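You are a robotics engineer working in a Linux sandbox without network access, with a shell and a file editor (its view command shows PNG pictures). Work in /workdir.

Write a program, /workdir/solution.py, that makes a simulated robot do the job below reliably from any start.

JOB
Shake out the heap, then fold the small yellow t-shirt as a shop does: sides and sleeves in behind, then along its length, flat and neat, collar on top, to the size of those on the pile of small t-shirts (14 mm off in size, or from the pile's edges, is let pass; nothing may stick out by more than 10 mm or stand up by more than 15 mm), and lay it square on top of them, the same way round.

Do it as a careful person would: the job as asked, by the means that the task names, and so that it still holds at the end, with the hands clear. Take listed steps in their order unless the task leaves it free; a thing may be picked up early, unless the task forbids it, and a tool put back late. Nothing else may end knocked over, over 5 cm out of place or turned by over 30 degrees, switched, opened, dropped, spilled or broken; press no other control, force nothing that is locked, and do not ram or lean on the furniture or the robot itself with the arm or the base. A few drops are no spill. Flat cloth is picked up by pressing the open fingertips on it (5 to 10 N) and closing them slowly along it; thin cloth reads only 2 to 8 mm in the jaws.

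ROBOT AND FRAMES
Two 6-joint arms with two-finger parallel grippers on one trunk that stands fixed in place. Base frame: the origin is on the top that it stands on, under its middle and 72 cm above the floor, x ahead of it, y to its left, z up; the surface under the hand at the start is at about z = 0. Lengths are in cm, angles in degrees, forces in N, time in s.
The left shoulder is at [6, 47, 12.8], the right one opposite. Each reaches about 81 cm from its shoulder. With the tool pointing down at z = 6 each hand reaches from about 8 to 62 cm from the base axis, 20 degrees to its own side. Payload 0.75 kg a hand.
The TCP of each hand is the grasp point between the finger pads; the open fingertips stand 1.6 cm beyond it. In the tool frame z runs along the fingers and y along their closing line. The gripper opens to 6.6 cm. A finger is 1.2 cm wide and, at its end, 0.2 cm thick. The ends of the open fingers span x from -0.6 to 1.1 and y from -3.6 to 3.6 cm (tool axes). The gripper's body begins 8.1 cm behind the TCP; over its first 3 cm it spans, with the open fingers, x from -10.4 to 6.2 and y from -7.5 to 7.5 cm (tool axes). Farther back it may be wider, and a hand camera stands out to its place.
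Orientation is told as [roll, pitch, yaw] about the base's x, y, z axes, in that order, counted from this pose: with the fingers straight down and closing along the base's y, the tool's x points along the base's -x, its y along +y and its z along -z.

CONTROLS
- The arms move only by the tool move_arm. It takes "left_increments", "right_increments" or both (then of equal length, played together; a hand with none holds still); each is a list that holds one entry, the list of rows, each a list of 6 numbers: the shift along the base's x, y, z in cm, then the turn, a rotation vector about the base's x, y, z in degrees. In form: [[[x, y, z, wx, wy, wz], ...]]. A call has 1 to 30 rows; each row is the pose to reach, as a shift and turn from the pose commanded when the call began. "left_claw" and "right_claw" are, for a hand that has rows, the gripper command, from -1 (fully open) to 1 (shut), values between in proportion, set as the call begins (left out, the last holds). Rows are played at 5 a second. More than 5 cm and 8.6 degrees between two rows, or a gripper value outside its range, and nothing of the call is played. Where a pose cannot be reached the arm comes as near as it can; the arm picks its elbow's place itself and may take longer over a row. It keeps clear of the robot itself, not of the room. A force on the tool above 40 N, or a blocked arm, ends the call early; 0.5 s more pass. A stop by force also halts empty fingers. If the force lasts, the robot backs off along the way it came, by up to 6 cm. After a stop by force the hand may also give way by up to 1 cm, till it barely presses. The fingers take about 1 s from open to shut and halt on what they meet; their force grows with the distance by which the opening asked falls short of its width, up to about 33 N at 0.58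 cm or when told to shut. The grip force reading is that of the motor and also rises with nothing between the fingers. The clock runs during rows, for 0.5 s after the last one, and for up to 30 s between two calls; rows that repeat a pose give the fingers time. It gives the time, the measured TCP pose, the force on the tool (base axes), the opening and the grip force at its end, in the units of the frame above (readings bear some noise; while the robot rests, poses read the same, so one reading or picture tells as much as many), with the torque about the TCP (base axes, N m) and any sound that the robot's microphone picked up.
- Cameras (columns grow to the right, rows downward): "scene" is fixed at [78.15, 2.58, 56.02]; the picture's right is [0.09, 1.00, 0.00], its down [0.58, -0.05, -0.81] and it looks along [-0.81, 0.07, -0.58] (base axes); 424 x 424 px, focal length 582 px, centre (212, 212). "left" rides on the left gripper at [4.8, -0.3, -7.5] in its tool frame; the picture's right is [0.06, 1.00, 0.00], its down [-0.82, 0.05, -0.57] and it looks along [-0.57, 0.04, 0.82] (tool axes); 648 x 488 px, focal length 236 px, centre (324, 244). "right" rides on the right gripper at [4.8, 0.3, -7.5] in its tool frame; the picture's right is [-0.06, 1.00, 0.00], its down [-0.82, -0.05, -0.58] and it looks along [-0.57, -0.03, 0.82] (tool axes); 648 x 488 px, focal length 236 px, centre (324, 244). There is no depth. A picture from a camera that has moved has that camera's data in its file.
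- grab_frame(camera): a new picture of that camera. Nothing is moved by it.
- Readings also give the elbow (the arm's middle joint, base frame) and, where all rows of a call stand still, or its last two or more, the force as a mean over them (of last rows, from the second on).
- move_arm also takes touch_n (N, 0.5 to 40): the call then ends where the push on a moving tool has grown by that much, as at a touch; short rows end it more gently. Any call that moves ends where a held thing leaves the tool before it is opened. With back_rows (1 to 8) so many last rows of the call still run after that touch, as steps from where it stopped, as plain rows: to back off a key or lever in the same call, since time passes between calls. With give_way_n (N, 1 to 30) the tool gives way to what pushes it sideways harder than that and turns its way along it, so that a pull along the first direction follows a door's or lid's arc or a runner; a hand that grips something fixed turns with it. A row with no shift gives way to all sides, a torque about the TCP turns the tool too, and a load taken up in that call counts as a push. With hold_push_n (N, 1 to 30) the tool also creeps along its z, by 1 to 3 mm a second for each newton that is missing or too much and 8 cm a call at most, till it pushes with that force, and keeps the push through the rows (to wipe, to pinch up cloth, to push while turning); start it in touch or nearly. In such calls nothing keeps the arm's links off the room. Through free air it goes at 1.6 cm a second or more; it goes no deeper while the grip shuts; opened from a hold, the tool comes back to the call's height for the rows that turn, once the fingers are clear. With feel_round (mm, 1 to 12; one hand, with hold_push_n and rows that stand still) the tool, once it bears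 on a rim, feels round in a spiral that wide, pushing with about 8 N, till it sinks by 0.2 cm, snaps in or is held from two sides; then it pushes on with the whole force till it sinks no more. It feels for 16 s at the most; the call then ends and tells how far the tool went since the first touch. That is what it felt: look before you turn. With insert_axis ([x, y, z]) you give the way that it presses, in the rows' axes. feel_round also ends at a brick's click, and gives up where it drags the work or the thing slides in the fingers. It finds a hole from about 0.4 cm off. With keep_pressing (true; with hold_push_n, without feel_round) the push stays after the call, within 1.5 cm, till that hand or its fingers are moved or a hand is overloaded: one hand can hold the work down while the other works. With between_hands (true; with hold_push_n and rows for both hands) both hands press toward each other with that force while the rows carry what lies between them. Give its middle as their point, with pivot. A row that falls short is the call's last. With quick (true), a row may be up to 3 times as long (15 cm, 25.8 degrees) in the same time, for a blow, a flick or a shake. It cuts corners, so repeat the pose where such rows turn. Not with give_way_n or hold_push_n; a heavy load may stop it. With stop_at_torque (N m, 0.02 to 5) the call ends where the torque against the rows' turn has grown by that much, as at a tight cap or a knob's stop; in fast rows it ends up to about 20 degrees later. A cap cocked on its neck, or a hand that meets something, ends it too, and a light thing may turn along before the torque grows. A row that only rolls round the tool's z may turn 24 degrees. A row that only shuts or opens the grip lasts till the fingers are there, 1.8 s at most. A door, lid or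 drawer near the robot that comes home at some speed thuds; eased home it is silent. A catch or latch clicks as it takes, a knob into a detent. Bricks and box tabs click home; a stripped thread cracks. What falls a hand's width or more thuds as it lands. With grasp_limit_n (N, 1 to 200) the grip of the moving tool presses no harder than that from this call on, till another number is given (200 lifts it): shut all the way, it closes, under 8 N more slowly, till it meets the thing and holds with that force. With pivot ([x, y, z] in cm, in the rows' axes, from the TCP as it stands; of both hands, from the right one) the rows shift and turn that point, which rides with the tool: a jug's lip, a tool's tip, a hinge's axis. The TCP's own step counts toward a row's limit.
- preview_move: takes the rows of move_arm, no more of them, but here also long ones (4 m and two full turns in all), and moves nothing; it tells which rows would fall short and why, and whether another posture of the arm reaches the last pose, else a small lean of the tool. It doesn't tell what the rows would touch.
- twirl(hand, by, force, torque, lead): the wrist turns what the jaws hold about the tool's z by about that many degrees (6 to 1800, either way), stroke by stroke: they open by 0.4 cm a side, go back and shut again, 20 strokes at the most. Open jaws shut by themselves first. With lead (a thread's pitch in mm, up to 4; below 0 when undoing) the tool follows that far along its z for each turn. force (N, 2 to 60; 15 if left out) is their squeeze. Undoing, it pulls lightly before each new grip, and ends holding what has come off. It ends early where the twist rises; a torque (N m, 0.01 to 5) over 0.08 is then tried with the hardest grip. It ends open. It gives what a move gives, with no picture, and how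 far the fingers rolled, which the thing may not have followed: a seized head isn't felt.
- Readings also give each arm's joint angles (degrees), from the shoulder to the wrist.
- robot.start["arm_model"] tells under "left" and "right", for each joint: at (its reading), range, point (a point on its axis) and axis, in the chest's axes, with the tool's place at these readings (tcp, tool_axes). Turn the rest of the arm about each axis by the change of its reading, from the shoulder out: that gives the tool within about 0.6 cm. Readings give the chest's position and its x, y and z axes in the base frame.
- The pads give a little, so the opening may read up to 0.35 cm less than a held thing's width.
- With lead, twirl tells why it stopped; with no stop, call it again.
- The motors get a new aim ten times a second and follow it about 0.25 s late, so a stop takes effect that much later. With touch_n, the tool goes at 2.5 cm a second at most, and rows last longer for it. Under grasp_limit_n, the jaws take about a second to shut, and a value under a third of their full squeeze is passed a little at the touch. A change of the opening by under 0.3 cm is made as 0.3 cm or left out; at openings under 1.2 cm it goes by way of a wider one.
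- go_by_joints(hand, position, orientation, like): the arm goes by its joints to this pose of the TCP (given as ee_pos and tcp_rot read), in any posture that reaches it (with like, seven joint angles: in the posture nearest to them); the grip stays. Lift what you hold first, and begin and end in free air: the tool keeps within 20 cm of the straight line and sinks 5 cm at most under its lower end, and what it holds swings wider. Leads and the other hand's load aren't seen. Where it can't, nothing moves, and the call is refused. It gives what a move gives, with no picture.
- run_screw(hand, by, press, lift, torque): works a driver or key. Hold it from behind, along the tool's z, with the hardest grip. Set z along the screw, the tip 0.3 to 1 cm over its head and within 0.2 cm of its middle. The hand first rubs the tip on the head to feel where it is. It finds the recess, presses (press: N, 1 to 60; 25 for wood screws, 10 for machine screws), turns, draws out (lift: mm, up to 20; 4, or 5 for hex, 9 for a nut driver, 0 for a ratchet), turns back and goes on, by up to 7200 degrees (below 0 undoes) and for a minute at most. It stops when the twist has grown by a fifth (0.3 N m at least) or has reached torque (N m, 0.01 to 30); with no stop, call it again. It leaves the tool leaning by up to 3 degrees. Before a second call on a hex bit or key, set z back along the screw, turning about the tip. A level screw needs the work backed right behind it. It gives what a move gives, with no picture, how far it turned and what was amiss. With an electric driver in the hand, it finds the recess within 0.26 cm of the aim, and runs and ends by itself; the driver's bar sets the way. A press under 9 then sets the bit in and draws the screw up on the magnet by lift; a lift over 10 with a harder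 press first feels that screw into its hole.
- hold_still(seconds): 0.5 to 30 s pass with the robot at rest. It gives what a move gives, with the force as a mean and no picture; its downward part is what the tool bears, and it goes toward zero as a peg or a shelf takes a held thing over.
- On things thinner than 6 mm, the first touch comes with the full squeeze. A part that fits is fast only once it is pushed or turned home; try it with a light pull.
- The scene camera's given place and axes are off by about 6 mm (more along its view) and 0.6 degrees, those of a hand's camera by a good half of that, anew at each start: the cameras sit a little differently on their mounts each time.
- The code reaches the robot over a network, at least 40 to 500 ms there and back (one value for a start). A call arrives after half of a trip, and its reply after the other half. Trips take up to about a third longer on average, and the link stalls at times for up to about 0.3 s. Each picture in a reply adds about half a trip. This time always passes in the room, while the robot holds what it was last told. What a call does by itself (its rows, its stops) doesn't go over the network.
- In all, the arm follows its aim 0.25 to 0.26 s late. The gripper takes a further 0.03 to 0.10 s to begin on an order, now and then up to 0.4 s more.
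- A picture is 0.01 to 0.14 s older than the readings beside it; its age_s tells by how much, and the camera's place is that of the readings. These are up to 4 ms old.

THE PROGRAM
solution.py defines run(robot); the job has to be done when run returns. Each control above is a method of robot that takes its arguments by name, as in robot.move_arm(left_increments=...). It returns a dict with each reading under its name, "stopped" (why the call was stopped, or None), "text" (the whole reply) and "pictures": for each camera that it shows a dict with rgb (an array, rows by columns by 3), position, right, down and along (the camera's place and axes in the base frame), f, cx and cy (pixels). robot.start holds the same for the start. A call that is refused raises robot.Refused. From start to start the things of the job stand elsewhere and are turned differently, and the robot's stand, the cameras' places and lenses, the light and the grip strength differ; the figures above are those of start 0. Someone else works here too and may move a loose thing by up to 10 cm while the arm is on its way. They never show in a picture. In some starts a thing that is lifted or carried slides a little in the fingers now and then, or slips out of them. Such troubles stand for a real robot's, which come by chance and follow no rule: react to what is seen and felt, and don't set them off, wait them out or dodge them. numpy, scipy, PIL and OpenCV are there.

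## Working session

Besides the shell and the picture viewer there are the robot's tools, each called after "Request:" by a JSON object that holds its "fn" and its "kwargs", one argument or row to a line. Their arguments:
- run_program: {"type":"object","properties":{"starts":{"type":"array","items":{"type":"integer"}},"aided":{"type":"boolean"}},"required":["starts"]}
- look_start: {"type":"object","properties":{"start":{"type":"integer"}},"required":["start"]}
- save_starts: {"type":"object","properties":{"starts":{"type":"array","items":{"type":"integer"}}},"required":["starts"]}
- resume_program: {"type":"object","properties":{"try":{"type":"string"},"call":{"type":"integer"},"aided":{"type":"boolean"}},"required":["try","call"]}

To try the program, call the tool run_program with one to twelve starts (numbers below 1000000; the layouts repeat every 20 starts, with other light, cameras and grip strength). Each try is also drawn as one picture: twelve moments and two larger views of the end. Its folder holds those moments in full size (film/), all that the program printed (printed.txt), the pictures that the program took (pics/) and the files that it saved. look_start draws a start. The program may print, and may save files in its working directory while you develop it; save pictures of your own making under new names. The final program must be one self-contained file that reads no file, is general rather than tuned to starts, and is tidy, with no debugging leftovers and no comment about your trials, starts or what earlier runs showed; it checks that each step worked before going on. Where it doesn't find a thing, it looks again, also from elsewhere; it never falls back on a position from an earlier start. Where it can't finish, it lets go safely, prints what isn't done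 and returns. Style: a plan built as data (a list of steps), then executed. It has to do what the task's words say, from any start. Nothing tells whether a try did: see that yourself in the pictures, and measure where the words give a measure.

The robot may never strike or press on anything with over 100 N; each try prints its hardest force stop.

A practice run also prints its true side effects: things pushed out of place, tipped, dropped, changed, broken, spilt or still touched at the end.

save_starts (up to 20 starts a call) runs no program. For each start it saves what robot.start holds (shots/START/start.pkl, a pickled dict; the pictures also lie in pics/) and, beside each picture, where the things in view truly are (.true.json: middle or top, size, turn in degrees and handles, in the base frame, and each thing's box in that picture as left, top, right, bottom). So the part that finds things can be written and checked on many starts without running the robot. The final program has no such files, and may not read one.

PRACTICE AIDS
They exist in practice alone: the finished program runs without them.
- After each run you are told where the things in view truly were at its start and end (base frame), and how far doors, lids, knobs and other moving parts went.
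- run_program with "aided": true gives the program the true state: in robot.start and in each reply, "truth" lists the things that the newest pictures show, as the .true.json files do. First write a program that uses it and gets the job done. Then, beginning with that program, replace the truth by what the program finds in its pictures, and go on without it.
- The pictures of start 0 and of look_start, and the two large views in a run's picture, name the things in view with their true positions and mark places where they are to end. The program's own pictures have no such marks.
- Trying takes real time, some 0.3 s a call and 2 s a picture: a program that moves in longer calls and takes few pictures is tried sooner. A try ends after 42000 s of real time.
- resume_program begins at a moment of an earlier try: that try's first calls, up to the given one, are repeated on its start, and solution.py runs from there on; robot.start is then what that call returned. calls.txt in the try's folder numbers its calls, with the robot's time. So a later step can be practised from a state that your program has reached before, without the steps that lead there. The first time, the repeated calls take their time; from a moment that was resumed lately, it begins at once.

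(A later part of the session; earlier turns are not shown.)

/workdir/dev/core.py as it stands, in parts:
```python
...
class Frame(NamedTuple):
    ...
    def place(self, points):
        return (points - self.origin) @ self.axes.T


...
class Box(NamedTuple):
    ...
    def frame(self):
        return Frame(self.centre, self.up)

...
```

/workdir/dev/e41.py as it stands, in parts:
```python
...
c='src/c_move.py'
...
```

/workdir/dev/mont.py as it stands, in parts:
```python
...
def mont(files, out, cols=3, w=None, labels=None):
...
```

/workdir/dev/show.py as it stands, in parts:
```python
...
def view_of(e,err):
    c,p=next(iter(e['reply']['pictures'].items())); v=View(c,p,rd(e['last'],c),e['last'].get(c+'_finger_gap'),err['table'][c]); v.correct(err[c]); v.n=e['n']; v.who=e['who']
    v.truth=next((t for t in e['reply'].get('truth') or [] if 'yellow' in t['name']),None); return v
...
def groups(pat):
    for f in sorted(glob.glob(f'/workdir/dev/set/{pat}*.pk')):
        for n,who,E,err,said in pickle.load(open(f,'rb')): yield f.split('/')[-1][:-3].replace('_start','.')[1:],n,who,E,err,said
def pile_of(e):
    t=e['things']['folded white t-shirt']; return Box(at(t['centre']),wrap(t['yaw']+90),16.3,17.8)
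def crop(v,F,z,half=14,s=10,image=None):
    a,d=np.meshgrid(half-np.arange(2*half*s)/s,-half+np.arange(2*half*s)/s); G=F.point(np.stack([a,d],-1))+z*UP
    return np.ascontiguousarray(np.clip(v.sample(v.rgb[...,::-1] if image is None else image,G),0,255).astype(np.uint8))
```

Request:
{"fn": "run_program", "kwargs": {
  "starts": [150,151,152,153,154,155,156,157,158,159,160,161],
  "aided": true
}}

```text
start 150: the program ran to its end; ended at 599 s after 313 calls; force stops 0; side effects: none; picture: runs/018_start150/film.png
truly, at the start (base frame, cm): small yellow t-shirt middle [35.4, 7.5, 2.1], its own corners (two of the hem, then the upper outer ends) [[29.2, 15.3, 0.2], [29.4, 10.1, 2.2], [25.4, 0.4, 0.3], [45.2, 8.9, 0.1]], the middle of its top edge [30.5, -0.2, 0.8], 27% lying open; folded white t-shirt middle [36.2, -32.7, 3.0], turned -53.0 degrees; folded pink t-shirt middle [36.6, -32.8, 1.0], turned -55.0 degrees; top towel arm middle [71.7, 31.3, 35.0], turned to 12.0 degrees (shut 0.0, open 122.0)
truly, at the end (base frame, cm): small yellow t-shirt middle [35.2, -31.9, 5.5], its own corners (two of the hem, then the upper outer ends) [[38.5, -25.3, 4.8], [43.4, -34.1, 4.2], [39.2, -31.4, 5.5], [37.3, -29.2, 5.3]], the middle of its top edge [42.6, -27.4, 4.4], 30% lying open; folded white t-shirt middle [35.8, -31.0, 3.0], turned -60.0 degrees; folded pink t-shirt middle [36.5, -30.3, 1.0], turned -59.0 degrees; top towel arm middle [71.7, 31.3, 35.0], turned to 12.0 degrees (shut 0.0, open 122.0)
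truly, parts that move: top towel arm turns from 0 (shut) to 122 (open) degrees: 12 at the start, 12 to 12 on the way, 12 at the end; lowest towel arm turns from 0 (shut) to 122 (open) degrees: 42 at the start, 42 to 42 on the way, 42 at the end; second towel arm turns from 0 (shut) to 122 (open) degrees: 77 at the start, 77 to 77 on the way, 77 at the end
Could not pat the shirt flat and neat: the folded shirt is 20 mm off in size and sticks out by 11 mm
Not done: the folded shirt stands up by 16 mm

start 151: the program ran to its end; ended at 241 s after 152 calls; force stops 0; side effects: none; picture: runs/018_start151/film.png
truly, at the start (base frame, cm): small yellow t-shirt middle [35.3, 7.4, 2.1], its own corners (two of the hem, then the upper outer ends) [[25.7, 10.1, 0.2], [28.9, 6.0, 2.2], [31.3, -4.2, 0.3], [42.5, 14.3, 0.1]], the middle of its top edge [35.8, -1.7, 0.8], 27% lying open; folded white t-shirt middle [36.9, -30.6, 3.0], turned -96.0 degrees; folded pink t-shirt middle [37.1, -30.9, 1.0], turned -97.0 degrees
truly, at the end (base frame, cm): small yellow t-shirt middle [35.2, -28.9, 5.4], its own corners (two of the hem, then the upper outer ends) [[42.2, -26.5, 4.6], [39.0, -33.9, 4.3], [37.3, -30.1, 4.8], [40.3, -29.7, 4.7]], the middle of its top edge [44.3, -30.4, 4.4], 31% lying open; folded white t-shirt middle [36.0, -29.1, 3.0], turned -101.0 degrees; folded pink t-shirt middle [36.4, -28.8, 1.0], turned -100.0 degrees
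truly, parts that move: lowest towel arm turns from 0 (shut) to 122 (open) degrees: 42 at the start, 42 to 42 on the way, 42 at the end; second towel arm turns from 0 (shut) to 122 (open) degrees: 77 at the start, 77 to 77 on the way, 77 at the end; top towel arm turns from 0 (shut) to 122 (open) degrees: 12 at the start, 12 to 12 on the way, 12 at the end
The shirt lies folded on the pile.

start 152: the program ran to its end; ended at 271 s after 171 calls; force stops 0; side effects: none; picture: runs/018_start152/film.png
truly, at the start (base frame, cm): small yellow t-shirt middle [35.7, 7.5, 2.1], its own corners (two of the hem, then the upper outer ends) [[40.8, 16.0, 0.2], [36.0, 14.0, 2.2], [25.5, 14.3, 0.3], [40.5, -1.2, 0.1]], the middle of its top edge [26.7, 9.4, 0.8], 27% lying open; folded white t-shirt middle [29.1, -32.9, 3.0], turned -71.0 degrees; folded pink t-shirt middle [29.5, -33.1, 1.0], turned -72.0 degrees
truly, at the end (base frame, cm): small yellow t-shirt middle [28.8, -32.4, 5.5], its own corners (two of the hem, then the upper outer ends) [[35.2, -26.9, 4.9], [36.0, -35.1, 5.1], [34.0, -32.3, 6.2], [32.9, -30.4, 5.0]], the middle of its top edge [37.4, -29.5, 4.3], 31% lying open; folded white t-shirt middle [29.4, -31.6, 3.0], turned -73.0 degrees; folded pink t-shirt middle [29.6, -31.0, 1.0], turned -73.0 degrees
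truly, parts that move: lowest towel arm turns from 0 (shut) to 122 (open) degrees: 42 at the start, 42 to 42 on the way, 42 at the end; top towel arm turns from 0 (shut) to 122 (open) degrees: 12 at the start, 12 to 12 on the way, 12 at the end; second towel arm turns from 0 (shut) to 122 (open) degrees: 77 at the start, 77 to 77 on the way, 77 at the end
The shirt lies folded on the pile.

start 153: the program ran to its end; ended at 1291 s after 822 calls; force stops 0; side effects: none; picture: runs/018_start153/film.png
truly, at the start (base frame, cm): small yellow t-shirt middle [35.5, 7.0, 2.1], its own corners (two of the hem, then the upper outer ends) [[38.2, -2.5, 0.2], [40.1, 2.3, 2.2], [47.5, 9.8, 0.3], [25.9, 9.6, 0.1]], the middle of its top edge [43.0, 12.2, 0.8], 27% lying open; folded white t-shirt middle [36.2, -42.6, 3.0], turned -97.0 degrees; folded pink t-shirt middle [36.5, -42.9, 1.0], turned -98.0 degrees
truly, at the end (base frame, cm): small yellow t-shirt middle [34.7, -40.3, 5.4], its own corners (two of the hem, then the upper outer ends) [[40.6, -37.9, 5.2], [37.2, -45.5, 5.2], [37.2, -43.2, 4.9], [37.9, -39.7, 4.5]], the middle of its top edge [44.6, -41.7, 4.2], 30% lying open; top towel arm middle [71.7, 31.3, 35.0], turned to 12.0 degrees (shut 0.0, open 122.0); folded white t-shirt middle [36.0, -41.3, 3.0], turned -101.0 degrees
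truly, parts that move: lowest towel arm turns from 0 (shut) to 122 (open) degrees: 42 at the start, 42 to 42 on the way, 42 at the end; top towel arm turns from 0 (shut) to 122 (open) degrees: 12 at the start, 12 to 12 on the way, 12 at the end; second towel arm turns from 0 (shut) to 122 (open) degrees: 77 at the start, 77 to 77 on the way, 77 at the end
Could not shake the shirt out and lay it face up: the cloth is not in the fingers
Could not fold one side and its sleeve in behind: the cloth is not in the fingers
Could not pat the shirt flat and neat: the folded shirt is 26 mm off in size and is 16 mm off the pile's edge
Could not pat the shirt flat and neat: the folded shirt is 23 mm off in size and sticks out by 13 mm
Could not shake the shirt out and lay it face up: the cloth is not in the fingers
Could not pat the shirt flat and neat: the folded shirt is 25 mm off in size and sticks out by 24 mm
Not done: the folded shirt is 15 mm off in size

start 154: the program ran to its end; ended at 663 s after 374 calls; force stops 0; side effects: nieta pile was pushed out of place; picture: runs/018_start154/film.png
truly, at the start (base frame, cm): small yellow t-shirt middle [35.6, 7.1, 2.1], its own corners (two of the hem, then the upper outer ends) [[42.0, -0.6, 0.2], [41.7, 4.6, 2.2], [45.5, 14.4, 0.3], [25.8, 5.5, 0.1]], the middle of its top edge [40.4, 14.8, 0.8], 27% lying open; glass cloth middle [74.2, 21.5, 16.1], its own corners [[80.5, 31.3, 5.9], [66.7, 13.7, 5.7], [67.9, 12.6, 6.0], [82.0, 29.5, 6.0]], 13% lying open; folded white t-shirt middle [36.5, -41.6, 3.0], turned -73.0 degrees; lowest towel arm middle [76.5, 24.4, 26.0], turned to 42.0 degrees (shut 0.0, open 122.0); folded pink t-shirt middle [36.8, -41.8, 1.0], turned -74.0 degrees
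truly, at the end (base frame, cm): small yellow t-shirt middle [36.0, -38.3, 5.4], its own corners (two of the hem, then the upper outer ends) [[31.9, -44.7, 4.7], [28.3, -35.6, 4.2], [32.8, -39.4, 4.5], [33.1, -41.8, 4.6]], the middle of its top edge [28.1, -42.7, 3.9], 31% lying open; folded white t-shirt middle [36.2, -38.5, 3.0], turned 124.0 degrees
truly, parts that move: lowest towel arm turns from 0 (shut) to 122 (open) degrees: 42 at the start, 42 to 42 on the way, 42 at the end; top towel arm turns from 0 (shut) to 122 (open) degrees: 12 at the start, 12 to 12 on the way, 12 at the end; second towel arm turns from 0 (shut) to 122 (open) degrees: 77 at the start, 77 to 77 on the way, 77 at the end
Could not slide the pile to where both hands reach it: no hand can slide the pile
Could not slide the pile back to its place: the pile is not back in its place
Could not slide the pile back to its place: the pile is not back in its place
Could not slide the pile back to its place: the pile is not back in its place
Could not slide the pile back to its place: the pile is not back in its place
Could not slide the pile back to its place: the pile is not back in its place
Could not slide the pile back to its place: the pile is not back in its place
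Could not slide the pile back to its place: the pile is not back in its place
The shirt lies folded on the pile.

start 155: the program ran to its end; ended at 273 s after 153 calls; force stops 0; side effects: none; picture: runs/018_start155/film.png
truly, at the start (base frame, cm): small yellow t-shirt middle [35.7, 7.2, 2.1], its own corners (two of the hem, then the upper outer ends) [[45.2, 4.1, 0.2], [42.2, 8.3, 2.2], [40.0, 18.7, 0.3], [28.3, 0.5, 0.1]], the middle of its top edge [35.6, 16.3, 0.8], 26% lying open; folded white t-shirt middle [29.2, -41.0, 3.0], turned -91.0 degrees; folded pink t-shirt middle [29.5, -41.3, 1.0], turned -92.0 degrees
truly, at the end (base frame, cm): small yellow t-shirt middle [28.6, -40.2, 5.4], its own corners (two of the hem, then the upper outer ends) [[35.5, -36.7, 5.4], [33.9, -43.8, 5.5], [33.0, -40.8, 5.5], [33.8, -37.9, 5.5]], the middle of its top edge [37.3, -41.5, 4.4], 29% lying open; folded white t-shirt middle [29.3, -39.7, 3.0], turned -96.0 degrees; folded pink t-shirt middle [29.5, -39.6, 1.0], turned -95.0 degrees
truly, parts that move: lowest towel arm turns from 0 (shut) to 122 (open) degrees: 42 at the start, 42 to 42 on the way, 42 at the end; second towel arm turns from 0 (shut) to 122 (open) degrees: 77 at the start, 77 to 77 on the way, 77 at the end; top towel arm turns from 0 (shut) to 122 (open) degrees: 12 at the start, 12 to 12 on the way, 12 at the end
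The shirt lies folded on the pile.

start 156: the program ran to its end; ended at 1098 s after 581 calls; force stops 0; side effects: none; picture: runs/018_start156/film.png
truly, at the start (base frame, cm): small yellow t-shirt middle [35.6, 7.0, 2.1], its own corners (two of the hem, then the upper outer ends) [[40.6, -1.6, 0.2], [41.2, 3.6, 2.2], [46.5, 12.7, 0.3], [25.6, 7.1, 0.1]], the middle of its top edge [41.6, 13.9, 0.8], 27% lying open; folded white t-shirt middle [33.6, -31.3, 3.0], turned -121.0 degrees; folded pink t-shirt middle [33.7, -31.7, 1.0], turned -123.0 degrees; glass cloth middle [74.2, 21.5, 16.1], its own corners [[80.5, 31.3, 5.9], [66.7, 13.7, 5.7], [67.9, 12.6, 6.0], [82.0, 29.5, 6.0]], 13% lying open; lowest towel arm middle [76.5, 24.4, 26.0], turned to 42.0 degrees (shut 0.0, open 122.0)
truly, at the end (base frame, cm): small yellow t-shirt middle [32.5, -30.6, 5.4], its own corners (two of the hem, then the upper outer ends) [[40.9, -32.3, 4.8], [34.4, -36.4, 5.5], [36.2, -33.5, 5.0], [36.2, -31.7, 4.7]], the middle of its top edge [39.6, -36.5, 4.1], 30% lying open; folded white t-shirt middle [32.9, -30.4, 3.0], turned -128.0 degrees; folded pink t-shirt middle [33.8, -31.0, 1.0], turned -125.0 degrees
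truly, parts that move: lowest towel arm turns from 0 (shut) to 122 (open) degrees: 42 at the start, 42 to 42 on the way, 42 at the end; top towel arm turns from 0 (shut) to 122 (open) degrees: 12 at the start, 12 to 12 on the way, 12 at the end; second towel arm turns from 0 (shut) to 122 (open) degrees: 77 at the start, 77 to 77 on the way, 77 at the end
Could not pat the shirt flat and neat: the folded shirt is 15 mm off the pile's edge
Could not pat the shirt flat and neat: the folded shirt sticks out by 11 mm
Could not shake the shirt out and lay it face up: the way is blocked
Could not shake the shirt out and lay it face up: stopped in row 1 (left hand): the held thing left the tool; the commanded pose is now the measured one
The shirt lies folded on the pile.

start 157: the program ran to its end; ended at 444 s after 220 calls; force stops 0; side effects: nieta pile was pushed out of place; picture: runs/018_start157/film.png
truly, at the start (base frame, cm): small yellow t-shirt middle [35.3, 7.5, 2.1], its own corners (two of the hem, then the upper outer ends) [[27.9, 14.2, 0.2], [29.0, 9.1, 2.2], [26.7, -1.2, 0.3], [44.8, 10.5, 0.1]], the middle of its top edge [31.8, -0.9, 0.8], 27% lying open; folded white t-shirt middle [35.3, -25.9, 3.0], turned -122.0 degrees; folded pink t-shirt middle [35.4, -26.3, 1.0], turned -123.0 degrees; top towel arm middle [71.7, 31.3, 35.0], turned to 12.0 degrees (shut 0.0, open 122.0); glass cloth middle [74.2, 21.5, 16.1], its own corners [[80.5, 31.3, 5.9], [66.7, 13.7, 5.7], [67.9, 12.6, 6.0], [82.0, 29.5, 6.0]], 13% lying open; lowest towel arm middle [76.5, 24.4, 26.0], turned to 42.0 degrees (shut 0.0, open 122.0)
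truly, at the end (base frame, cm): small yellow t-shirt middle [37.0, 4.1, 2.1], its own corners (two of the hem, then the upper outer ends) [[32.9, 9.8, 0.1], [24.1, 2.7, 0.5], [33.2, 0.8, 0.1], [42.5, 5.1, 1.5]], the middle of its top edge [42.0, 6.6, 0.8], 28% lying open; folded white t-shirt middle [38.8, -14.8, 3.0], turned -75.0 degrees; folded pink t-shirt middle [38.7, -14.9, 1.0], turned -77.0 degrees
truly, parts that move: top towel arm turns from 0 (shut) to 122 (open) degrees: 12 at the start, 12 to 12 on the way, 12 at the end; lowest towel arm turns from 0 (shut) to 122 (open) degrees: 42 at the start, 42 to 42 on the way, 42 at the end; second towel arm turns from 0 (shut) to 122 (open) degrees: 77 at the start, 77 to 77 on the way, 77 at the end
Could not slide the pile to where both hands reach it: the pile is not within reach of both hands
Could not pat the shirt flat and neat: the folded shirt is 18 mm off in size
Could not slide the pile back to its place: no hand can slide the pile
Could not slide the pile back to its place: no hand can slide the pile
Could not slide the pile back to its place: no hand can slide the pile
Could not slide the pile back to its place: no hand can slide the pile
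Could not slide the pile back to its place: no hand can slide the pile
Could not slide the pile back to its place: no hand can slide the pile
Could not slide the pile back to its place: no hand can slide the pile
Could not slide the pile back to its place: no hand can slide the pile
Could not slide the pile back to its place: no hand can slide the pile
Could not slide the pile back to its place: no hand can slide the pile
Could not slide the pile back to its place: no hand can slide the pile
Could not slide the pile back to its place: no hand can slide the pile
Could not slide the pile back to its place: no hand can slide the pile
Could not slide the pile back to its place: no hand can slide the pile
Not done: slide the pile back to its place; shake the shirt out and lay it face up; fold one side and its sleeve in behind; fold the other side and its sleeve in behind; slide the pile to where both hands reach it; fold the shirt along its length onto the pile; pat the shirt flat and neat; slide the pile back to its place; look the finished pile over
Could not slide the pile back to its place: no hand can slide the pile
Not done: slide the pile back to its place

start 158: the program ran to its end; ended at 200 s after 134 calls; force stops 0; side effects: none; picture: runs/018_start158/film.png
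truly, at the start (base frame, cm): small yellow t-shirt middle [35.2, 7.4, 2.1], its own corners (two of the hem, then the upper outer ends) [[25.3, 7.5, 0.2], [29.4, 4.3, 2.2], [34.5, -4.9, 0.3], [40.4, 15.9, 0.1]], the middle of its top edge [38.1, -1.3, 0.8], 27% lying open; folded white t-shirt middle [34.7, -31.8, 3.0], turned -89.0 degrees; folded pink t-shirt middle [35.1, -32.0, 1.0], turned -90.0 degrees; glass cloth middle [74.2, 21.5, 16.1], its own corners [[80.5, 31.3, 5.9], [66.7, 13.7, 5.7], [67.9, 12.6, 6.0], [82.0, 29.5, 6.0]], 13% lying open; lowest towel arm middle [76.5, 24.4, 26.0], turned to 42.0 degrees (shut 0.0, open 122.0)
truly, at the end (base frame, cm): small yellow t-shirt middle [32.4, -30.8, 5.4], its own corners (two of the hem, then the upper outer ends) [[38.3, -28.0, 4.6], [38.5, -31.9, 5.1], [37.4, -29.9, 4.8], [35.8, -29.4, 5.4]], the middle of its top edge [41.6, -31.0, 4.4], 30% lying open; folded white t-shirt middle [33.7, -30.6, 3.0], turned -94.0 degrees; folded pink t-shirt middle [34.1, -30.4, 1.0], turned -93.0 degrees
truly, parts that move: lowest towel arm turns from 0 (shut) to 122 (open) degrees: 42 at the start, 42 to 42 on the way, 42 at the end; top towel arm turns from 0 (shut) to 122 (open) degrees: 12 at the start, 12 to 12 on the way, 12 at the end
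The shirt lies folded on the pile.

start 159: the program ran to its end; ended at 282 s after 153 calls; force stops 0; side effects: none; picture: runs/018_start159/film.png
truly, at the start (base frame, cm): small yellow t-shirt middle [35.6, 7.6, 2.1], its own corners (two of the hem, then the upper outer ends) [[36.9, 17.4, 0.2], [33.3, 13.7, 2.2], [23.5, 9.8, 0.3], [43.4, 1.4, 0.1]], the middle of its top edge [26.6, 5.8, 0.8], 26% lying open; folded white t-shirt middle [29.1, -35.2, 3.0], turned -74.0 degrees; folded pink t-shirt middle [29.5, -35.4, 1.0], turned -75.0 degrees
truly, at the end (base frame, cm): small yellow t-shirt middle [29.2, -33.7, 5.5], its own corners (two of the hem, then the upper outer ends) [[34.1, -25.6, 4.5], [33.7, -35.0, 4.6], [33.5, -33.2, 4.7], [32.6, -31.4, 4.5]], the middle of its top edge [38.2, -31.6, 4.4], 31% lying open; folded white t-shirt middle [30.0, -33.7, 3.0], turned -77.0 degrees; folded pink t-shirt middle [30.5, -33.2, 1.0], turned -78.0 degrees
truly, parts that move: top towel arm turns from 0 (shut) to 122 (open) degrees: 12 at the start, 12 to 12 on the way, 12 at the end; lowest towel arm turns from 0 (shut) to 122 (open) degrees: 42 at the start, 42 to 42 on the way, 42 at the end
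Not done: the folded shirt is 15 mm off in size and sticks out by 13 mm

start 160: the program ran to its end; ended at 312 s after 164 calls; force stops 0; side effects: none; picture: runs/018_start160/film.png
truly, at the start (base frame, cm): small yellow t-shirt middle [35.6, 7.1, 2.1], its own corners (two of the hem, then the upper outer ends) [[42.1, -0.5, 0.2], [41.7, 4.7, 2.2], [45.3, 14.6, 0.3], [25.8, 5.3, 0.1]], the middle of its top edge [40.3, 14.9, 0.8], 26% lying open; folded white t-shirt middle [29.0, -26.8, 3.0], turned -112.0 degrees; folded pink t-shirt middle [29.2, -27.2, 1.0], turned -113.0 degrees; top towel arm middle [71.7, 31.3, 35.0], turned to 12.0 degrees (shut 0.0, open 122.0); glass cloth middle [74.2, 21.5, 16.1], its own corners [[80.5, 31.3, 5.9], [66.7, 13.7, 5.7], [67.9, 12.6, 6.0], [82.0, 29.5, 6.0]], 13% lying open; lowest towel arm middle [76.5, 24.4, 26.0], turned to 42.0 degrees (shut 0.0, open 122.0)
truly, at the end (base frame, cm): small yellow t-shirt middle [28.3, -25.9, 5.3], its own corners (two of the hem, then the upper outer ends) [[35.7, -24.6, 4.9], [32.7, -30.7, 4.9], [33.8, -25.2, 4.8], [33.5, -27.8, 5.7]], the middle of its top edge [36.3, -30.3, 4.2], 31% lying open; folded white t-shirt middle [28.6, -25.8, 3.0], turned -111.0 degrees; folded pink t-shirt middle [28.8, -25.8, 1.0], turned -111.0 degrees
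truly, parts that move: top towel arm turns from 0 (shut) to 122 (open) degrees: 12 at the start, 12 to 12 on the way, 12 at the end; lowest towel arm turns from 0 (shut) to 122 (open) degrees: 42 at the start, 42 to 42 on the way, 42 at the end
Not done: the folded shirt sticks out by 11 mm

start 161: the program ran to its end; ended at 516 s after 304 calls; force stops 0; side effects: none; picture: runs/018_start161/film.png
truly, at the start (base frame, cm): small yellow t-shirt middle [35.6, 7.6, 2.1], its own corners (two of the hem, then the upper outer ends) [[36.0, 17.5, 0.2], [32.7, 13.5, 2.2], [23.3, 8.7, 0.3], [43.9, 2.1, 0.1]], the middle of its top edge [26.8, 5.0, 0.8], 26% lying open; glass cloth middle [74.2, 21.5, 16.1], its own corners [[80.5, 31.3, 5.9], [66.7, 13.7, 5.7], [67.9, 12.6, 6.0], [82.0, 29.5, 6.0]], 13% lying open; lowest towel arm middle [76.5, 24.4, 26.0], turned to 42.0 degrees (shut 0.0, open 122.0); folded white t-shirt middle [27.6, -42.1, 3.0], turned -107.0 degrees; folded pink t-shirt middle [27.8, -42.4, 1.0], turned -108.0 degrees
truly, at the end (base frame, cm): small yellow t-shirt middle [26.7, -40.7, 5.5], its own corners (two of the hem, then the upper outer ends) [[34.7, -40.3, 4.4], [29.1, -44.9, 5.2], [30.0, -42.3, 4.9], [30.2, -39.0, 5.5]], the middle of its top edge [35.6, -43.8, 4.2], 29% lying open; folded white t-shirt middle [27.8, -41.0, 3.0], turned -111.0 degrees
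truly, parts that move: lowest towel arm turns from 0 (shut) to 122 (open) degrees: 42 at the start, 42 to 42 on the way, 42 at the end; top towel arm turns from 0 (shut) to 122 (open) degrees: 12 at the start, 12 to 12 on the way, 12 at the end
Could not pat the shirt flat and neat: the folded shirt is 15 mm off in size
Could not shake the shirt out and lay it face up: the cloth is not in the fingers
The shirt lies folded on the pile.
```

```bash
cd /workdir && ls -la runs/018_start153 | head; for s in 150 151 152 153 154 155 156 157 158 159 160 161; do echo "== $s $(grep -o 'real=[0-9]*' runs/018_start$s/trace.txt | tail -1)"; grep '>>' runs/018_start$s/trace.txt | grep 'variant\|box\|setback\|pinched' | uniq | sed 's/np.float64([-0-9.]*)//g' | cut -c6-200; done
```

```text
total 34428
drwxr-xr-x   4 agent agent     4096 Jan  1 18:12 .
drwxr-xr-x 155 agent agent     4096 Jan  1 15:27 ..
-rw-r--r--   1 agent agent    17760 Jan  1  1970 calls.txt
drwxr-xr-x   2 agent agent     4096 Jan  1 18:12 film
-rw-r--r--   1 agent agent  1115285 Jan  1  1970 film.png
-rw-r--r--   1 agent agent 33741210 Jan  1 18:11 log.pk
drwxr-xr-x   2 agent agent    20480 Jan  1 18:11 pics
-rw-r--r--   1 agent agent      606 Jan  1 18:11 printed.txt
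-rw-r--r--   1 agent agent    86193 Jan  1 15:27 solution.py
== 150 real=5659
variant 22 17.9
pinched [0.74, 0.61] {'left': (, 10), 'right': (, -28)} 12.6
box [[0.8, 1.0, 0.3, 0.9], [-0.1, 0.2, -0.2, 0.1]] [1.8 1.  1.1 1.6] [6.9 7.6] -2 top 7.4 ['is 18 mm off in size', 'sticks out by 11 mm', 'stands up by 16 mm']
box [[0.9, 1.1, 0.2, 0.9], [-0.1, 0.2, -0.2, 0.1]] [2.  1.1 1.1 1.3] [6.9 7.3] -2 top 7.2 ['is 20 mm off in size', 'sticks out by 11 mm']
setback pat the s the folded shirt is 20 mm off in size and sticks out by 11 mm
pinched [0.58, 0.42] {'left': (, 10), 'right': (, -28)} 12.2
box [[0.5, 0.8, 0.0, 0.3], [-0.5, 0.6, -0.2, -1.0]] [1.2 1.  0.7 1.5] [7.  7.5] 3 top 7.3 []
box [[0.4, 0.9, -0.0, 0.3], [-0.6, 0.7, -0.3, -0.9]] [1.3 0.9 0.8 1.6] [7.  7.6] 2 top 7.3 ['stands up by 16 mm']
== 151 real=2864
variant 26 17.9
pinched [0.77, 0.35] {'left': (, 20), 'right': (, -20)} 11.2
box [[1.0, 0.5, 0.4, 0.2], [-0.2, 0.1, 0.0, -0.7]] [1.6 1.  0.9 1.5] [7.  7.5] 3 top 7.3 ['is 16 mm off in size']
box [[0.9, 0.5, 0.5, 0.2], [-0.1, 0.1, 0.2, -0.5]] [1.4 0.9 0.7 1.4] [6.8 7.4] 3 top 7.2 []
box [[0.8, 0.4, 0.7, 0.4], [-0.1, 0.0, 0.3, -0.5]] [1.2 0.8 0.6 1.5] [6.8 7.5] 3 top 7.2 []
== 152 real=3056
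variant 22 17.5
pinched [0.61, 0.49] {'left': (, 20), 'right': (, -20)} 12.4
box [[0.1, 1.3, 0.3, 0.2], [-0.2, 0.7, -0.2, -0.6]] [1.4 1.3 0.5 1.6] [6.9 7.6] -2 top 7.4 ['stands up by 16 mm']
box [[0.2, 1.2, 0.2, 0.3], [-0.2, 0.6, -0.2, -0.6]] [1.3 1.2 0.6 1.5] [6.9 7.5] -2 top 7.3 []
box [[0.2, 1.2, 0.2, 0.4], [-0.3, 0.6, -0.2, -0.5]] [1.4 1.2 0.8 1.5] [6.9 7.5] -2 top 7.4 []
== 153 real=9848
variant 26 17.9
setback shake the the cloth is not in the fingers
setback fold one  the cloth is not in the fingers
pinched [0.65, 0.73] {'left': (, 20), 'right': (, -20)} 12.3
box [[0.9, 1.6, 0.4, 0.7], [0.4, 1.0, -0.0, -0.4]] [2.5 1.6 0.6 1.2] [6.6 7.2] 1 top 7.5 ['is 25 mm off in size', "is 16 mm off the pile's edge"]
box [[0.9, 1.6, 0.5, 0.9], [0.5, 0.6, 0.1, -0.1]] [2.6 1.6 1.  1.2] [6.4 7.2] 0 top 7.5 ['is 26 mm off in size', "is 16 mm off the pile's edge"]
setback pat the s the folded shirt is 26 mm off in size and is 16 mm off the pile's edge
pinched [0.65, 0.62] {'left': (, 20), 'right': (, -20)} 12.1
box [[0.9, 1.5, 0.7, 0.8], [-0.3, 0.7, 0.4, -0.5]] [2.4 1.5 1.5 0.9] [6.3 6.9] -5 top 7.2 ['is 24 mm off in size', "is 15 mm off the pile's edge", 'sticks out by 15 mm']
box [[1.0, 1.3, 0.8, 0.7], [-0.2, 0.7, 0.5, -0.5]] [2.3 1.3 1.3 0.8] [6.2 6.8] -4 top 7.1 ['is 23 mm off in size', 'sticks out by 13 mm']
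setback pat the s the folded shirt is 23 mm off in size and sticks out by 13 mm
setback shake the the cloth is not in the fingers
pinched [0.49, 0.68] {'left': (, 20), 'right': (, -20)} 11.9
box [[1.2, 1.2, 0.7, 1.0], [-0.9, 0.8, 0.3, -0.5]] [2.4 1.2 2.4 0.9] [6.3 6.9] -4 top 7.1 ['is 24 mm off in size', 'sticks out by 24 mm']
box [[1.4, 1.2, 0.7, 1.0], [-0.8, 0.7, 0.3, -0.4]] [2.5 1.4 2.4 0.8] [6.3 6.8] -3 top 7.1 ['is 25 mm off in size', 'sticks out by 24 mm']
setback pat the s the folded shirt is 25 mm off in size and sticks out by 24 mm
pinched [0.7, 0.62] {'left': (, 20), 'right': (, -20)} 11.6
box [[0.6, 0.3, 0.8, 0.7], [0.1, -0.5, 0.6, -0.1]] [1.5 0.8 0.7 1.1] [6.4 7.1] 2 top 7.2 ['is 15 mm off in size']
box [[0.5, 0.2, 0.9, 0.7], [0.1, -0.5, 0.6, -0.1]] [1.5 0.9 0.7 1. ] [6.4 7. ] 2 top 7.1 ['is 15 mm off in size']
box [[0.4, 0.3, 0.9, 0.6], [0.0, -0.6, 0.6, -0.2]] [1.5 0.9 0.8 1.1] [6.4 7.1] 1 top 7.2 ['is 15 mm off in size']
== 154 real=4244
variant 22 17.9
setback slide the no hand can slide the pile
pinched [0.73, 0.66] {'left': (, 20), 'right': (, -20)} 12.8
box [[0.7, 0.4, 0.3, 0.1], [-0.2, -0.4, -0.0, -0.7]] [1.1 0.7 0.7 1. ] [6.4 7. ] 2 top 7.1 []
setback slide the the pile is not back in its place
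box [[0.5, 0.1, 0.0, 0.0], [-0.6, -0.2, -0.3, -0.5]] [0.8 0.6 0.9 1. ] [6.4 7. ] 1 top 7.2 []
== 155 real=3702
variant 26 17.5
pinched [0.68, 0.75] {'left': (, 20), 'right': (, -20)} 11.9
box [[0.1, 0.9, 0.2, 0.2], [-1.1, 0.7, -0.2, -0.6]] [1.  1.1 1.  1. ] [6.4 7. ] 2 top 7.2 []
box [[-0.0, 1.0, 0.2, 0.3], [-1.2, 0.7, -0.1, -0.6]] [0.9 1.2 0.9 1. ] [6.5 7. ] 2 top 7.2 []
== 156 real=8824
variant 22 17.9
pinched [0.63, 0.66] {'left': (, 20), 'right': (, -20)} 12.4
box [[-1.3, 1.0, 0.2, 0.3], [-1.5, 0.1, -0.2, -0.3]] [1.4 1.5 0.7 1.5] [6.4 7.5] -1 top 7.4 ["is 15 mm off the pile's edge"]
box [[-1.3, 1.1, 0.1, 0.4], [-1.5, 0.3, -0.3, -0.2]] [1.2 1.5 0.6 1.4] [6.4 7.4] -1 top 7.3 ["is 15 mm off the pile's edge"]
setback pat the s the folded shirt is 15 mm off the pile's edge
pinched [0.59, 0.4] {'left': (, 20), 'right': (, -20)} 12.3
box [[-0.3, 1.3, -0.0, 0.5], [-0.9, 0.1, -0.3, -0.1]] [1.  1.3 1.3 1.6] [6.6 7.6] 1 top 7.5 ['sticks out by 13 mm', 'stands up by 16 mm']
box [[-0.3, 1.1, 0.0, 0.5], [-0.9, 0.2, -0.2, -0.2]] [0.7 1.1 1.1 1.5] [6.6 7.5] 2 top 7.4 ['sticks out by 11 mm']
setback pat the s the folded shirt sticks out by 11 mm
setback shake the the way is blocked
setback shake the stopped in row 1 (left hand): the held thing left the tool; the commanded pose is now the measured one
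pinched [0.63, 0.53] {'left': (, 20), 'right': (, -20)} 11.7
box [[0.1, 0.2, -0.0, 0.8], [-0.6, -0.3, -0.3, -0.0]] [0.8 0.8 0.6 1.2] [6.5 7.2] 1 top 7.2 []
box [[-0.0, 0.3, -0.1, 0.9], [-0.6, -0.2, -0.4, 0.2]] [0.8 0.9 0.6 1.3] [6.6 7.3] 0 top 7.2 []
== 157 real=3513
variant 26 17.9
setback slide the the pile is not within reach of both hands
pinched [0.69, 0.72] {'left': (, 20), 'right': (, -20)} 12.4
box [[0.8, 1.1, 0.1, 0.9], [0.2, 0.6, -0.2, -0.3]] [1.9 1.1 0.7 1. ] [6.4 7. ] 1 top 7.2 ['is 19 mm off in size']
box [[0.6, 1.2, 0.2, 0.9], [0.1, 0.6, -0.2, -0.3]] [1.8 1.2 0.7 1. ] [6.4 7. ] 1 top 7.2 ['is 18 mm off in size']
setback pat the s the folded shirt is 18 mm off in size
setback slide the no hand can slide the pile
== 158 real=2455
variant 22 17.5
pinched [0.69, 0.66] {'left': (, 20), 'right': (, -20)} 11.3
box [[-0.3, 1.1, 0.3, 0.4], [-0.5, 0.3, 0.1, -0.8]] [0.8 1.1 0.8 1.2] [6.6 7.2] -1 top 7.3 []
box [[-0.1, 0.9, 0.5, 0.3], [-0.5, 0.1, 0.2, -0.9]] [0.8 0.9 0.8 1.3] [6.7 7.3] 0 top 7.3 []
== 159 real=3167
variant 26 17.9
pinched [0.64, 0.66] {'left': (, 20), 'right': (, -20)} 12.2
box [[1.2, 0.2, 0.2, 0.8], [0.2, -0.1, -0.2, -0.3]] [1.4 1.2 0.8 1.3] [6.5 7.3] 3 top 7.4 []
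box [[1.4, 0.2, 0.3, 0.7], [0.0, -0.1, -0.2, -0.1]] [1.5 1.4 1.3 1.3] [6.4 7.3] 2 top 7.5 ['is 15 mm off in size', 'sticks out by 13 mm']
== 160 real=3410
variant 22 17.9
pinched [0.67, 0.65] {'left': (, 20), 'right': (, -20)} 11.7
box [[0.9, 0.6, -0.0, 0.5], [-0.2, 0.1, -0.4, -0.3]] [1.5 0.9 1.1 1. ] [6.3 7. ] 0 top 7.1 ['is 15 mm off in size', 'sticks out by 11 mm']
box [[0.8, 0.7, 0.0, 0.6], [-0.1, 0.1, -0.3, -0.2]] [1.4 0.8 0.9 0.8] [6.2 6.8] -1 top 7.0 []
box [[1.0, 0.3, -0.1, 0.7], [-0.0, -0.2, -0.4, 0.1]] [1.3 1.  1.1 0.9] [6.3 6.9] -1 top 7.1 ['sticks out by 11 mm']
== 161 real=4906
variant 26 17.5
pinched [0.68, 0.64] {'left': (, 20), 'right': (, -20)} 11.6
box [[0.7, 0.9, 0.3, 0.4], [0.2, 0.3, -0.1, -0.8]] [1.6 0.9 0.6 1.6] [6.6 7.6] 3 top 7.8 ['is 16 mm off in size', 'stands up by 16 mm']
box [[0.6, 0.9, 0.5, 0.5], [0.1, 0.4, 0.1, -0.7]] [1.5 0.9 0.6 1.5] [6.5 7.5] 2 top 7.6 ['is 15 mm off in size']
setback pat the s the folded shirt is 15 mm off in size
setback shake the the cloth is not in the fingers
pinched [0.62, 0.59] {'left': (, 10), 'right': (, -28)} 12.2
box [[0.2, -0.1, 0.4, 0.5], [-0.4, -0.3, 0.1, -0.4]] [0.9 0.5 0.5 1.4] [6.6 7.4] 2 top 7.4 []
box [[0.1, 0.3, 0.4, 0.5], [-0.5, -0.2, 0.2, -0.4]] [0.9 0.5 0.4 1.3] [6.5 7.3] 2 top 7.4 []
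```

```bash
cd /workdir && for s in 154 157; do echo "== $s"; grep '>>' runs/018_start$s/trace.txt | grep 'pile\|push' | uniq | cut -c6-200; done; cd dev; OMP_NUM_THREADS=1 python3 mk.py 018
```

```text
== 154
pile [ 36.5 -41.7] 15 [([36.5, -41.6], 17), ([36.8, -41.8], 16)]
pile [ 36.2 -40.3] -164 [([36.5, -41.6], 17), ([36.8, -41.8], 16)]
setback slide the no hand can slide the pile
pile [ 36.5 -41.5] 17 [([36.5, -41.6], 17), ([36.8, -41.8], 16)]
push right [ 31. -16.] 17 risk 0.2
pile [ 29.8 -17.1] 21 [([29.9, -17.3], 22), ([30.2, -17.3], 20)]
pile [ 29.7 -17.1] 18 [([29.9, -17.3], 22), ([30.2, -17.3], 20)]
push right [ 36.2 -40.3] 202 risk 1.82
pile [ 36.5 -42.1] 225 [([37.6, -42.2], -133), ([38.0, -41.7], -133)]
push right [ 35.2 -40.3] 220 risk 0.53
pile [ 35.3 -40.4] 218 [([36.5, -40.4], -139), ([37.0, -40.2], -139)]
push right [ 36.2 -39.3] 214 risk 0.72
pile [ 35.7 -39.9] 216 [([36.9, -40.2], -141), ([37.1, -40.1], -139)]
push right [ 36.2 -40.3] 214 risk 0.88
pile [ 35.7 -40. ] 216 [([36.9, -40.2], -141), ([37.1, -40.1], -139)]
setback slide the the pile is not back in its place
pile [ 35.6 -40.1] 217 [([36.9, -40.2], -141), ([37.1, -40.1], -139)]
push right [ 36.2 -41.3] 214 risk 0.52
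pile [ 35.7 -40.1] 217 [([36.9, -40.2], -141), ([37.1, -40.1], -139)]
push right [ 36.2 -41.3] 214 risk 0.68
pile [ 35.5 -40.3] 217 [([36.9, -40.2], -141), ([37.1, -40.1], -139)]
push right [ 36.2 -41.3] 214 risk 0.43
pile [ 35.6 -40.3] 217 [([36.9, -40.2], -141), ([37.1, -40.1], -139)]
push right [ 36.2 -41.3] 214 risk 0.47
pile [ 35.5 -40.4] 217 [([36.9, -40.2], -141), ([37.1, -40.1], -139)]
setback slide the the pile is not back in its place
pile [ 35.6 -40.4] 217 [([36.9, -40.2], -141), ([37.1, -40.1], -139)]
push right [ 36.2 -41.3] 214 risk 0.6
pile [ 35.5 -40.3] 217 [([36.9, -40.2], -141), ([37.1, -40.1], -139)]
push right [ 36.2 -41.3] 214 risk 0.5
pile [ 35.5 -40.4] 217 [([36.9, -40.2], -141), ([37.1, -40.1], -139)]
push right [ 36.2 -41.3] 214 risk 0.59
pile [ 35.6 -40.4] 218 [([36.9, -40.2], -141), ([37.1, -40.1], -139)]
push right [ 36.2 -41.3] 214 risk 0.71
pile [ 35.3 -40.5] 217 [([36.9, -40.2], -141), ([37.1, -40.1], -139)]
setback slide the the pile is not back in its place
pile [ 35.4 -40.4] 217 [([36.9, -40.2], -141), ([37.1, -40.1], -139)]
push right [ 36.2 -41.3] 214 risk 0.45
pile [ 35.6 -40.3] 216 [([36.9, -40.2], -141), ([37.1, -40.1], -139)]
push right [ 36.2 -41.3] 214 risk 0.37
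pile [ 35.6 -40.4] 217 [([36.9, -40.2], -141), ([37.1, -40.1], -139)]
push right [ 36.2 -41.3] 214 risk 0.59
pile [ 35.3 -40.6] 217 [([36.9, -40.2], -141), ([37.1, -40.1], -139)]
push right [ 36.2 -40.3] 214 risk 0.94
pile [ 35.8 -40.2] 216 [([36.9, -40.2], -141), ([37.1, -40.1], -139)]
setback slide the the pile is not back in its place
pile [ 35.7 -40.1] 216 [([36.9, -40.2], -141), ([37.1, -40.1], -139)]
push right [ 36.2 -41.3] 214 risk 0.67
pile [ 35.5 -40.4] 217 [([36.9, -40.2], -141), ([37.1, -40.1], -139)]
push right [ 36.2 -41.3] 214 risk 0.47
pile [ 35.5 -40.5] 218 [([36.9, -40.2], -141), ([37.1, -40.1], -139)]
push right [ 36.2 -41.3] 214 risk 0.73
pile [ 35.5 -40.4] 217 [([36.9, -40.2], -141), ([37.1, -40.1], -139)]
push right [ 36.2 -41.3] 214 risk 0.49
pile [ 35.3 -40.6] 217 [([36.9, -40.2], -141), ([37.1, -40.1], -139)]
setback slide the the pile is not back in its place
pile [ 35.6 -40.4] 217 [([36.9, -40.2], -141), ([37.1, -40.1], -139)]
push right [ 36.2 -41.3] 214 risk 0.51
pile [ 35.6 -40.3] 216 [([36.9, -40.2], -141), ([37.1, -40.1], -139)]
push right [ 36.2 -41.3] 214 risk 0.38
pile [ 35.4 -40.5] 217 [([36.9, -40.2], -141), ([37.1, -40.1], -139)]
push right [ 36.2 -41.3] 214 risk 0.57
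pile [ 35.6 -40.4] 217 [([36.9, -40.2], -141), ([37.1, -40.1], -139)]
push right [ 36.2 -41.3] 214 risk 0.49
pile [ 35.5 -40.4] 217 [([36.9, -40.2], -141), ([37.1, -40.1], -139)]
setback slide the the pile is not back in its place
pile [ 35.5 -40.4] 216 [([36.9, -40.2], -141), ([37.1, -40.1], -139)]
push right [ 36.2 -41.3] 214 risk 0.42
pile [ 35.5 -40.3] 217 [([36.9, -40.2], -141), ([37.1, -40.1], -139)]
push right [ 36.2 -41.3] 214 risk 0.59
pile [ 35.5 -40.4] 217 [([36.9, -40.2], -141), ([37.1, -40.1], -139)]
push right [ 36.2 -41.3] 214 risk 0.51
pile [ 35.5 -40.4] 217 [([36.9, -40.2], -141), ([37.1, -40.1], -139)]
push right [ 36.2 -41.3] 214 risk 0.62
pile [ 35.7 -40.3] 216 [([36.9, -40.2], -141), ([37.1, -40.1], -139)]
setback slide the the pile is not back in its place
pile [ 35.8 -40.1] 215 [([36.9, -40.2], -141), ([37.1, -40.1], -139)]
push right [ 37.2 -41.3] 208 risk 0.88
pile [ 36.1 -40.5] 215 [([37.2, -40.5], -142), ([37.4, -40.3], -141)]
push right [ 35.2 -38.3] 208 risk 0.69
pile [ 35.2 -38.4] 211 [([36.2, -38.5], -146), ([36.4, -38.6], -144)]
== 157
pile [ 35.7 -25.6] -31 [([35.3, -25.9], -32), ([35.4, -26.3], -33)]
push right [ 35. -15.] 14 risk 1.06
pile [ 36.4 -14.9] -2 [([36.1, -15.2], -2), ([36.4, -15.3], -3)]
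push right [ 39. -14.] 13 risk 1.36
pile [ 39.  -14.6] 7 [([38.7, -14.9], 6), ([38.6, -15.0], 5)]
push left [ 38. -17.] 27 risk 1.91
pile [ 39.3 -15.8] 11 [([39.0, -16.2], 10), ([38.9, -16.3], 9)]
push right [ 39. -15.] 21 risk 2.96
pile [ 39.1 -15.1] 12 [([38.9, -15.5], 12), ([38.8, -15.6], 11)]
setback slide the the pile is not within reach of both hands
pile [ 39.2 -15.1] 13 [([38.9, -15.5], 12), ([38.8, -15.6], 11)]
push right [ 39. -14.] 13 risk 0.21
pile [ 39.  -14.4] 15 [([38.8, -14.8], 15), ([38.7, -14.9], 13)]
setback slide the no hand can slide the pile
pile [ 39.  -14.4] 16 [([38.8, -14.8], 15), ([38.7, -14.9], 13)]
setback slide the no hand can slide the pile
pile [ 39.1 -14.4] 15 [([38.8, -14.8], 15), ([38.7, -14.9], 13)]
setback slide the no hand can slide the pile
pile [ 39.  -14.4] 15 [([38.8, -14.8], 15), ([38.7, -14.9], 13)]
setback slide the no hand can slide the pile
pile [ 39.  -14.4] 15 [([38.8, -14.8], 15), ([38.7, -14.9], 13)]
setback slide the no hand can slide the pile
pile [ 39.  -14.4] 16 [([38.8, -14.8], 15), ([38.7, -14.9], 13)]
setback slide the no hand can slide the pile
pile [ 39.1 -14.4] 15 [([38.8, -14.8], 15), ([38.7, -14.9], 13)]
setback slide the no hand can slide the pile
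pile [ 39.  -14.4] 15 [([38.8, -14.8], 15), ([38.7, -14.9], 13)]
setback slide the no hand can slide the pile
pile [ 39.  -14.4] 15 [([38.8, -14.8], 15), ([38.7, -14.9], 13)]
setback slide the no hand can slide the pile
pile [ 39.  -14.4] 15 [([38.8, -14.8], 15), ([38.7, -14.9], 13)]
setback slide the no hand can slide the pile
pile [ 39.  -14.4] 15 [([38.8, -14.8], 15), ([38.7, -14.9], 13)]
setback slide the no hand can slide the pile
pile [ 39.1 -14.4] 16 [([38.8, -14.8], 15), ([38.7, -14.9], 13)]
setback slide the no hand can slide the pile
pile [ 39.  -14.4] 15 [([38.8, -14.8], 15), ([38.7, -14.9], 13)]
setback slide the no hand can slide the pile
pile [ 39.  -14.4] 15 [([38.8, -14.8], 15), ([38.7, -14.9], 13)]
setback slide the no hand can slide the pile
pile [ 39.  -14.4] 15 [([38.8, -14.8], 15), ([38.7, -14.9], 13)]
setback slide the no hand can slide the pile
018_start150 49 [(74, 'fetch_pile/slide_pile/go', 'folded white', np.float64(16.0)), (161, 'return_pile/slide_pile/go', 'folded white', np.float64(15.1)), (253, 'fetch_pile/slide_pile/go', 'folded white', np.float64(15.2)), (297, 'return_pile/slide_pile/go', 'folded white', np.float64(14.4))]
018_start151 21 [(74, 'fetch_pile/slide_pile/go', 'folded white', np.float64(14.7)), (136, 'return_pile/slide_pile/go', 'folded white', np.float64(13.0))]
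018_start152 23 [(86, 'fetch_pile/slide_pile/go', 'folded white', np.float64(13.7)), (93, 'fetch_pile/slide_pile/go', 'folded white', np.float64(5.4)), (155, 'return_pile/slide_pile/go', 'folded white', np.float64(14.0))]
018_start153 123 [(104, 'fetch_pile/slide_pile/go', 'folded white', np.float64(25.8)), (181, 'return_pile/slide_pile/go', 'folded white', np.float64(24.8)), (244, 'fetch_pile/slide_pile/go', 'folded white', np.float64(24.8)), (321, 'return_pile/slide_pile/go', 'folded white', np.float64(25.7)), (489, 'fetch_pile/slide_pile/go', 'folded white', np.float64(26.1)), (566, 'return_pile/slide_pile/go', 'folded white', np.float64(25.6)), (744, 'fetch_pile/slide_pile/go', 'folded white', np.float64(24.5)), (806, 'return_pile/slide_pile/go', 'folded white', np.float64(24.0))]
018_start154 37 [(89, 'fetch_pile/slide_pile/go', 'folded white', np.float64(25.2)), (133, 'return_pile/slide_pile/go', 'folded white', np.float64(25.0)), (134, 'return_pile/slide_pile/go', 'folded white', np.float64(4.2)), (141, 'return_pile/slide_pile/go', 'folded white', np.float64(2.1)), (358, 'return_pile/slide_pile/go', 'folded white', np.float64(2.1))]
018_start155 23 [(86, 'fetch_pile/slide_pile/go', 'folded white', np.float64(22.5)), (93, 'fetch_pile/slide_pile/go', 'folded white', np.float64(2.7)), (137, 'return_pile/slide_pile/go', 'folded white', np.float64(22.1))]
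018_start156 91 [(86, 'fetch_pile/slide_pile/go', 'folded white', np.float64(16.9)), (163, 'return_pile/slide_pile/go', 'folded white', np.float64(16.3)), (294, 'fetch_pile/slide_pile/go', 'folded white', np.float64(14.2)), (371, 'return_pile/slide_pile/go', 'folded white', np.float64(13.9)), (521, 'fetch_pile/slide_pile/go', 'folded white', np.float64(13.9)), (565, 'return_pile/slide_pile/go', 'folded white', np.float64(13.8))]
018_start157 25 [(74, 'fetch_pile/slide_pile/go', 'folded white', np.float64(10.7)), (81, 'fetch_pile/slide_pile/go', 'folded white', np.float64(2.6)), (88, 'fetch_pile/slide_pile/go', 'folded white', np.float64(1.3))]
018_start158 21 [(74, 'fetch_pile/slide_pile/go', 'folded white', np.float64(15.5)), (118, 'return_pile/slide_pile/go', 'folded white', np.float64(14.2))]
018_start159 23 [(86, 'fetch_pile/slide_pile/go', 'folded white', np.float64(15.8)), (93, 'fetch_pile/slide_pile/go', 'folded white', np.float64(3.7)), (137, 'return_pile/slide_pile/go', 'folded white', np.float64(15.5))]
018_start160 23 [(86, 'fetch_pile/slide_pile/go', 'folded white', np.float64(11.5)), (148, 'return_pile/slide_pile/go', 'folded white', np.float64(10.6))]
018_start161 47 [(74, 'fetch_pile/slide_pile/go', 'folded white', np.float64(22.8)), (81, 'fetch_pile/slide_pile/go', 'folded white', np.float64(2.4)), (158, 'return_pile/slide_pile/go', 'folded white', np.float64(22.7)), (244, 'fetch_pile/slide_pile/go', 'folded white', np.float64(22.9)), (288, 'return_pile/slide_pile/go', 'folded white', np.float64(22.5))]
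```

```bash
cd /workdir/dev && cat > t55.py <<'E'
"""top view of each laying (last measure of neaten) in the true pile frame"""
from show import *
ims=[];labs=[]; Z=5.5; rows=[]
G=list(groups(sys.argv[1]))
for i,(name,n,who,E,err,said) in enumerate(G):
    if 'neaten/measure' in who and not (i+1<len(G) and 'neaten/measure' in G[i+1][2] and G[i+1][0]==name):
        P=pile_of(E[0]); v=view_of(E[0],err); s=14
        im=crop(v,P.frame,Z,12.5,s); c=lambda a,d:(int((12.5-a)*s),int((12.5+d)*s))
        cv2.rectangle(im,c(8.15,-8.9),c(-8.15,8.9),(255,0,0),1); cv2.rectangle(im,c(9.55,-10.3),c(-9.55,10.3),(0,0,255),1)
        t=E[0]['things']['small yellow t-shirt']
        for k,p in enumerate(t['own_corners']+[t['neck']]):
            a,d=P.frame.place(np.array(p)); cv2.circle(im,c(a,d),4,[(255,0,0),(0,160,0),(0,0,255),(255,0,255),(0,0,0)][k],-1)
        for p in t['corners']:
            a,d=P.frame.place(np.array(p)); cv2.drawMarker(im,c(a,d),(255,255,255),0,8)
        ims.append(im); labs.append(f'{name}#{v.n}')
mont(ims,'/workdir/view/a.jpg',5,350,labs)
E
OMP_NUM_THREADS=1 python3 t55.py 018
```

```text
(no output)
```

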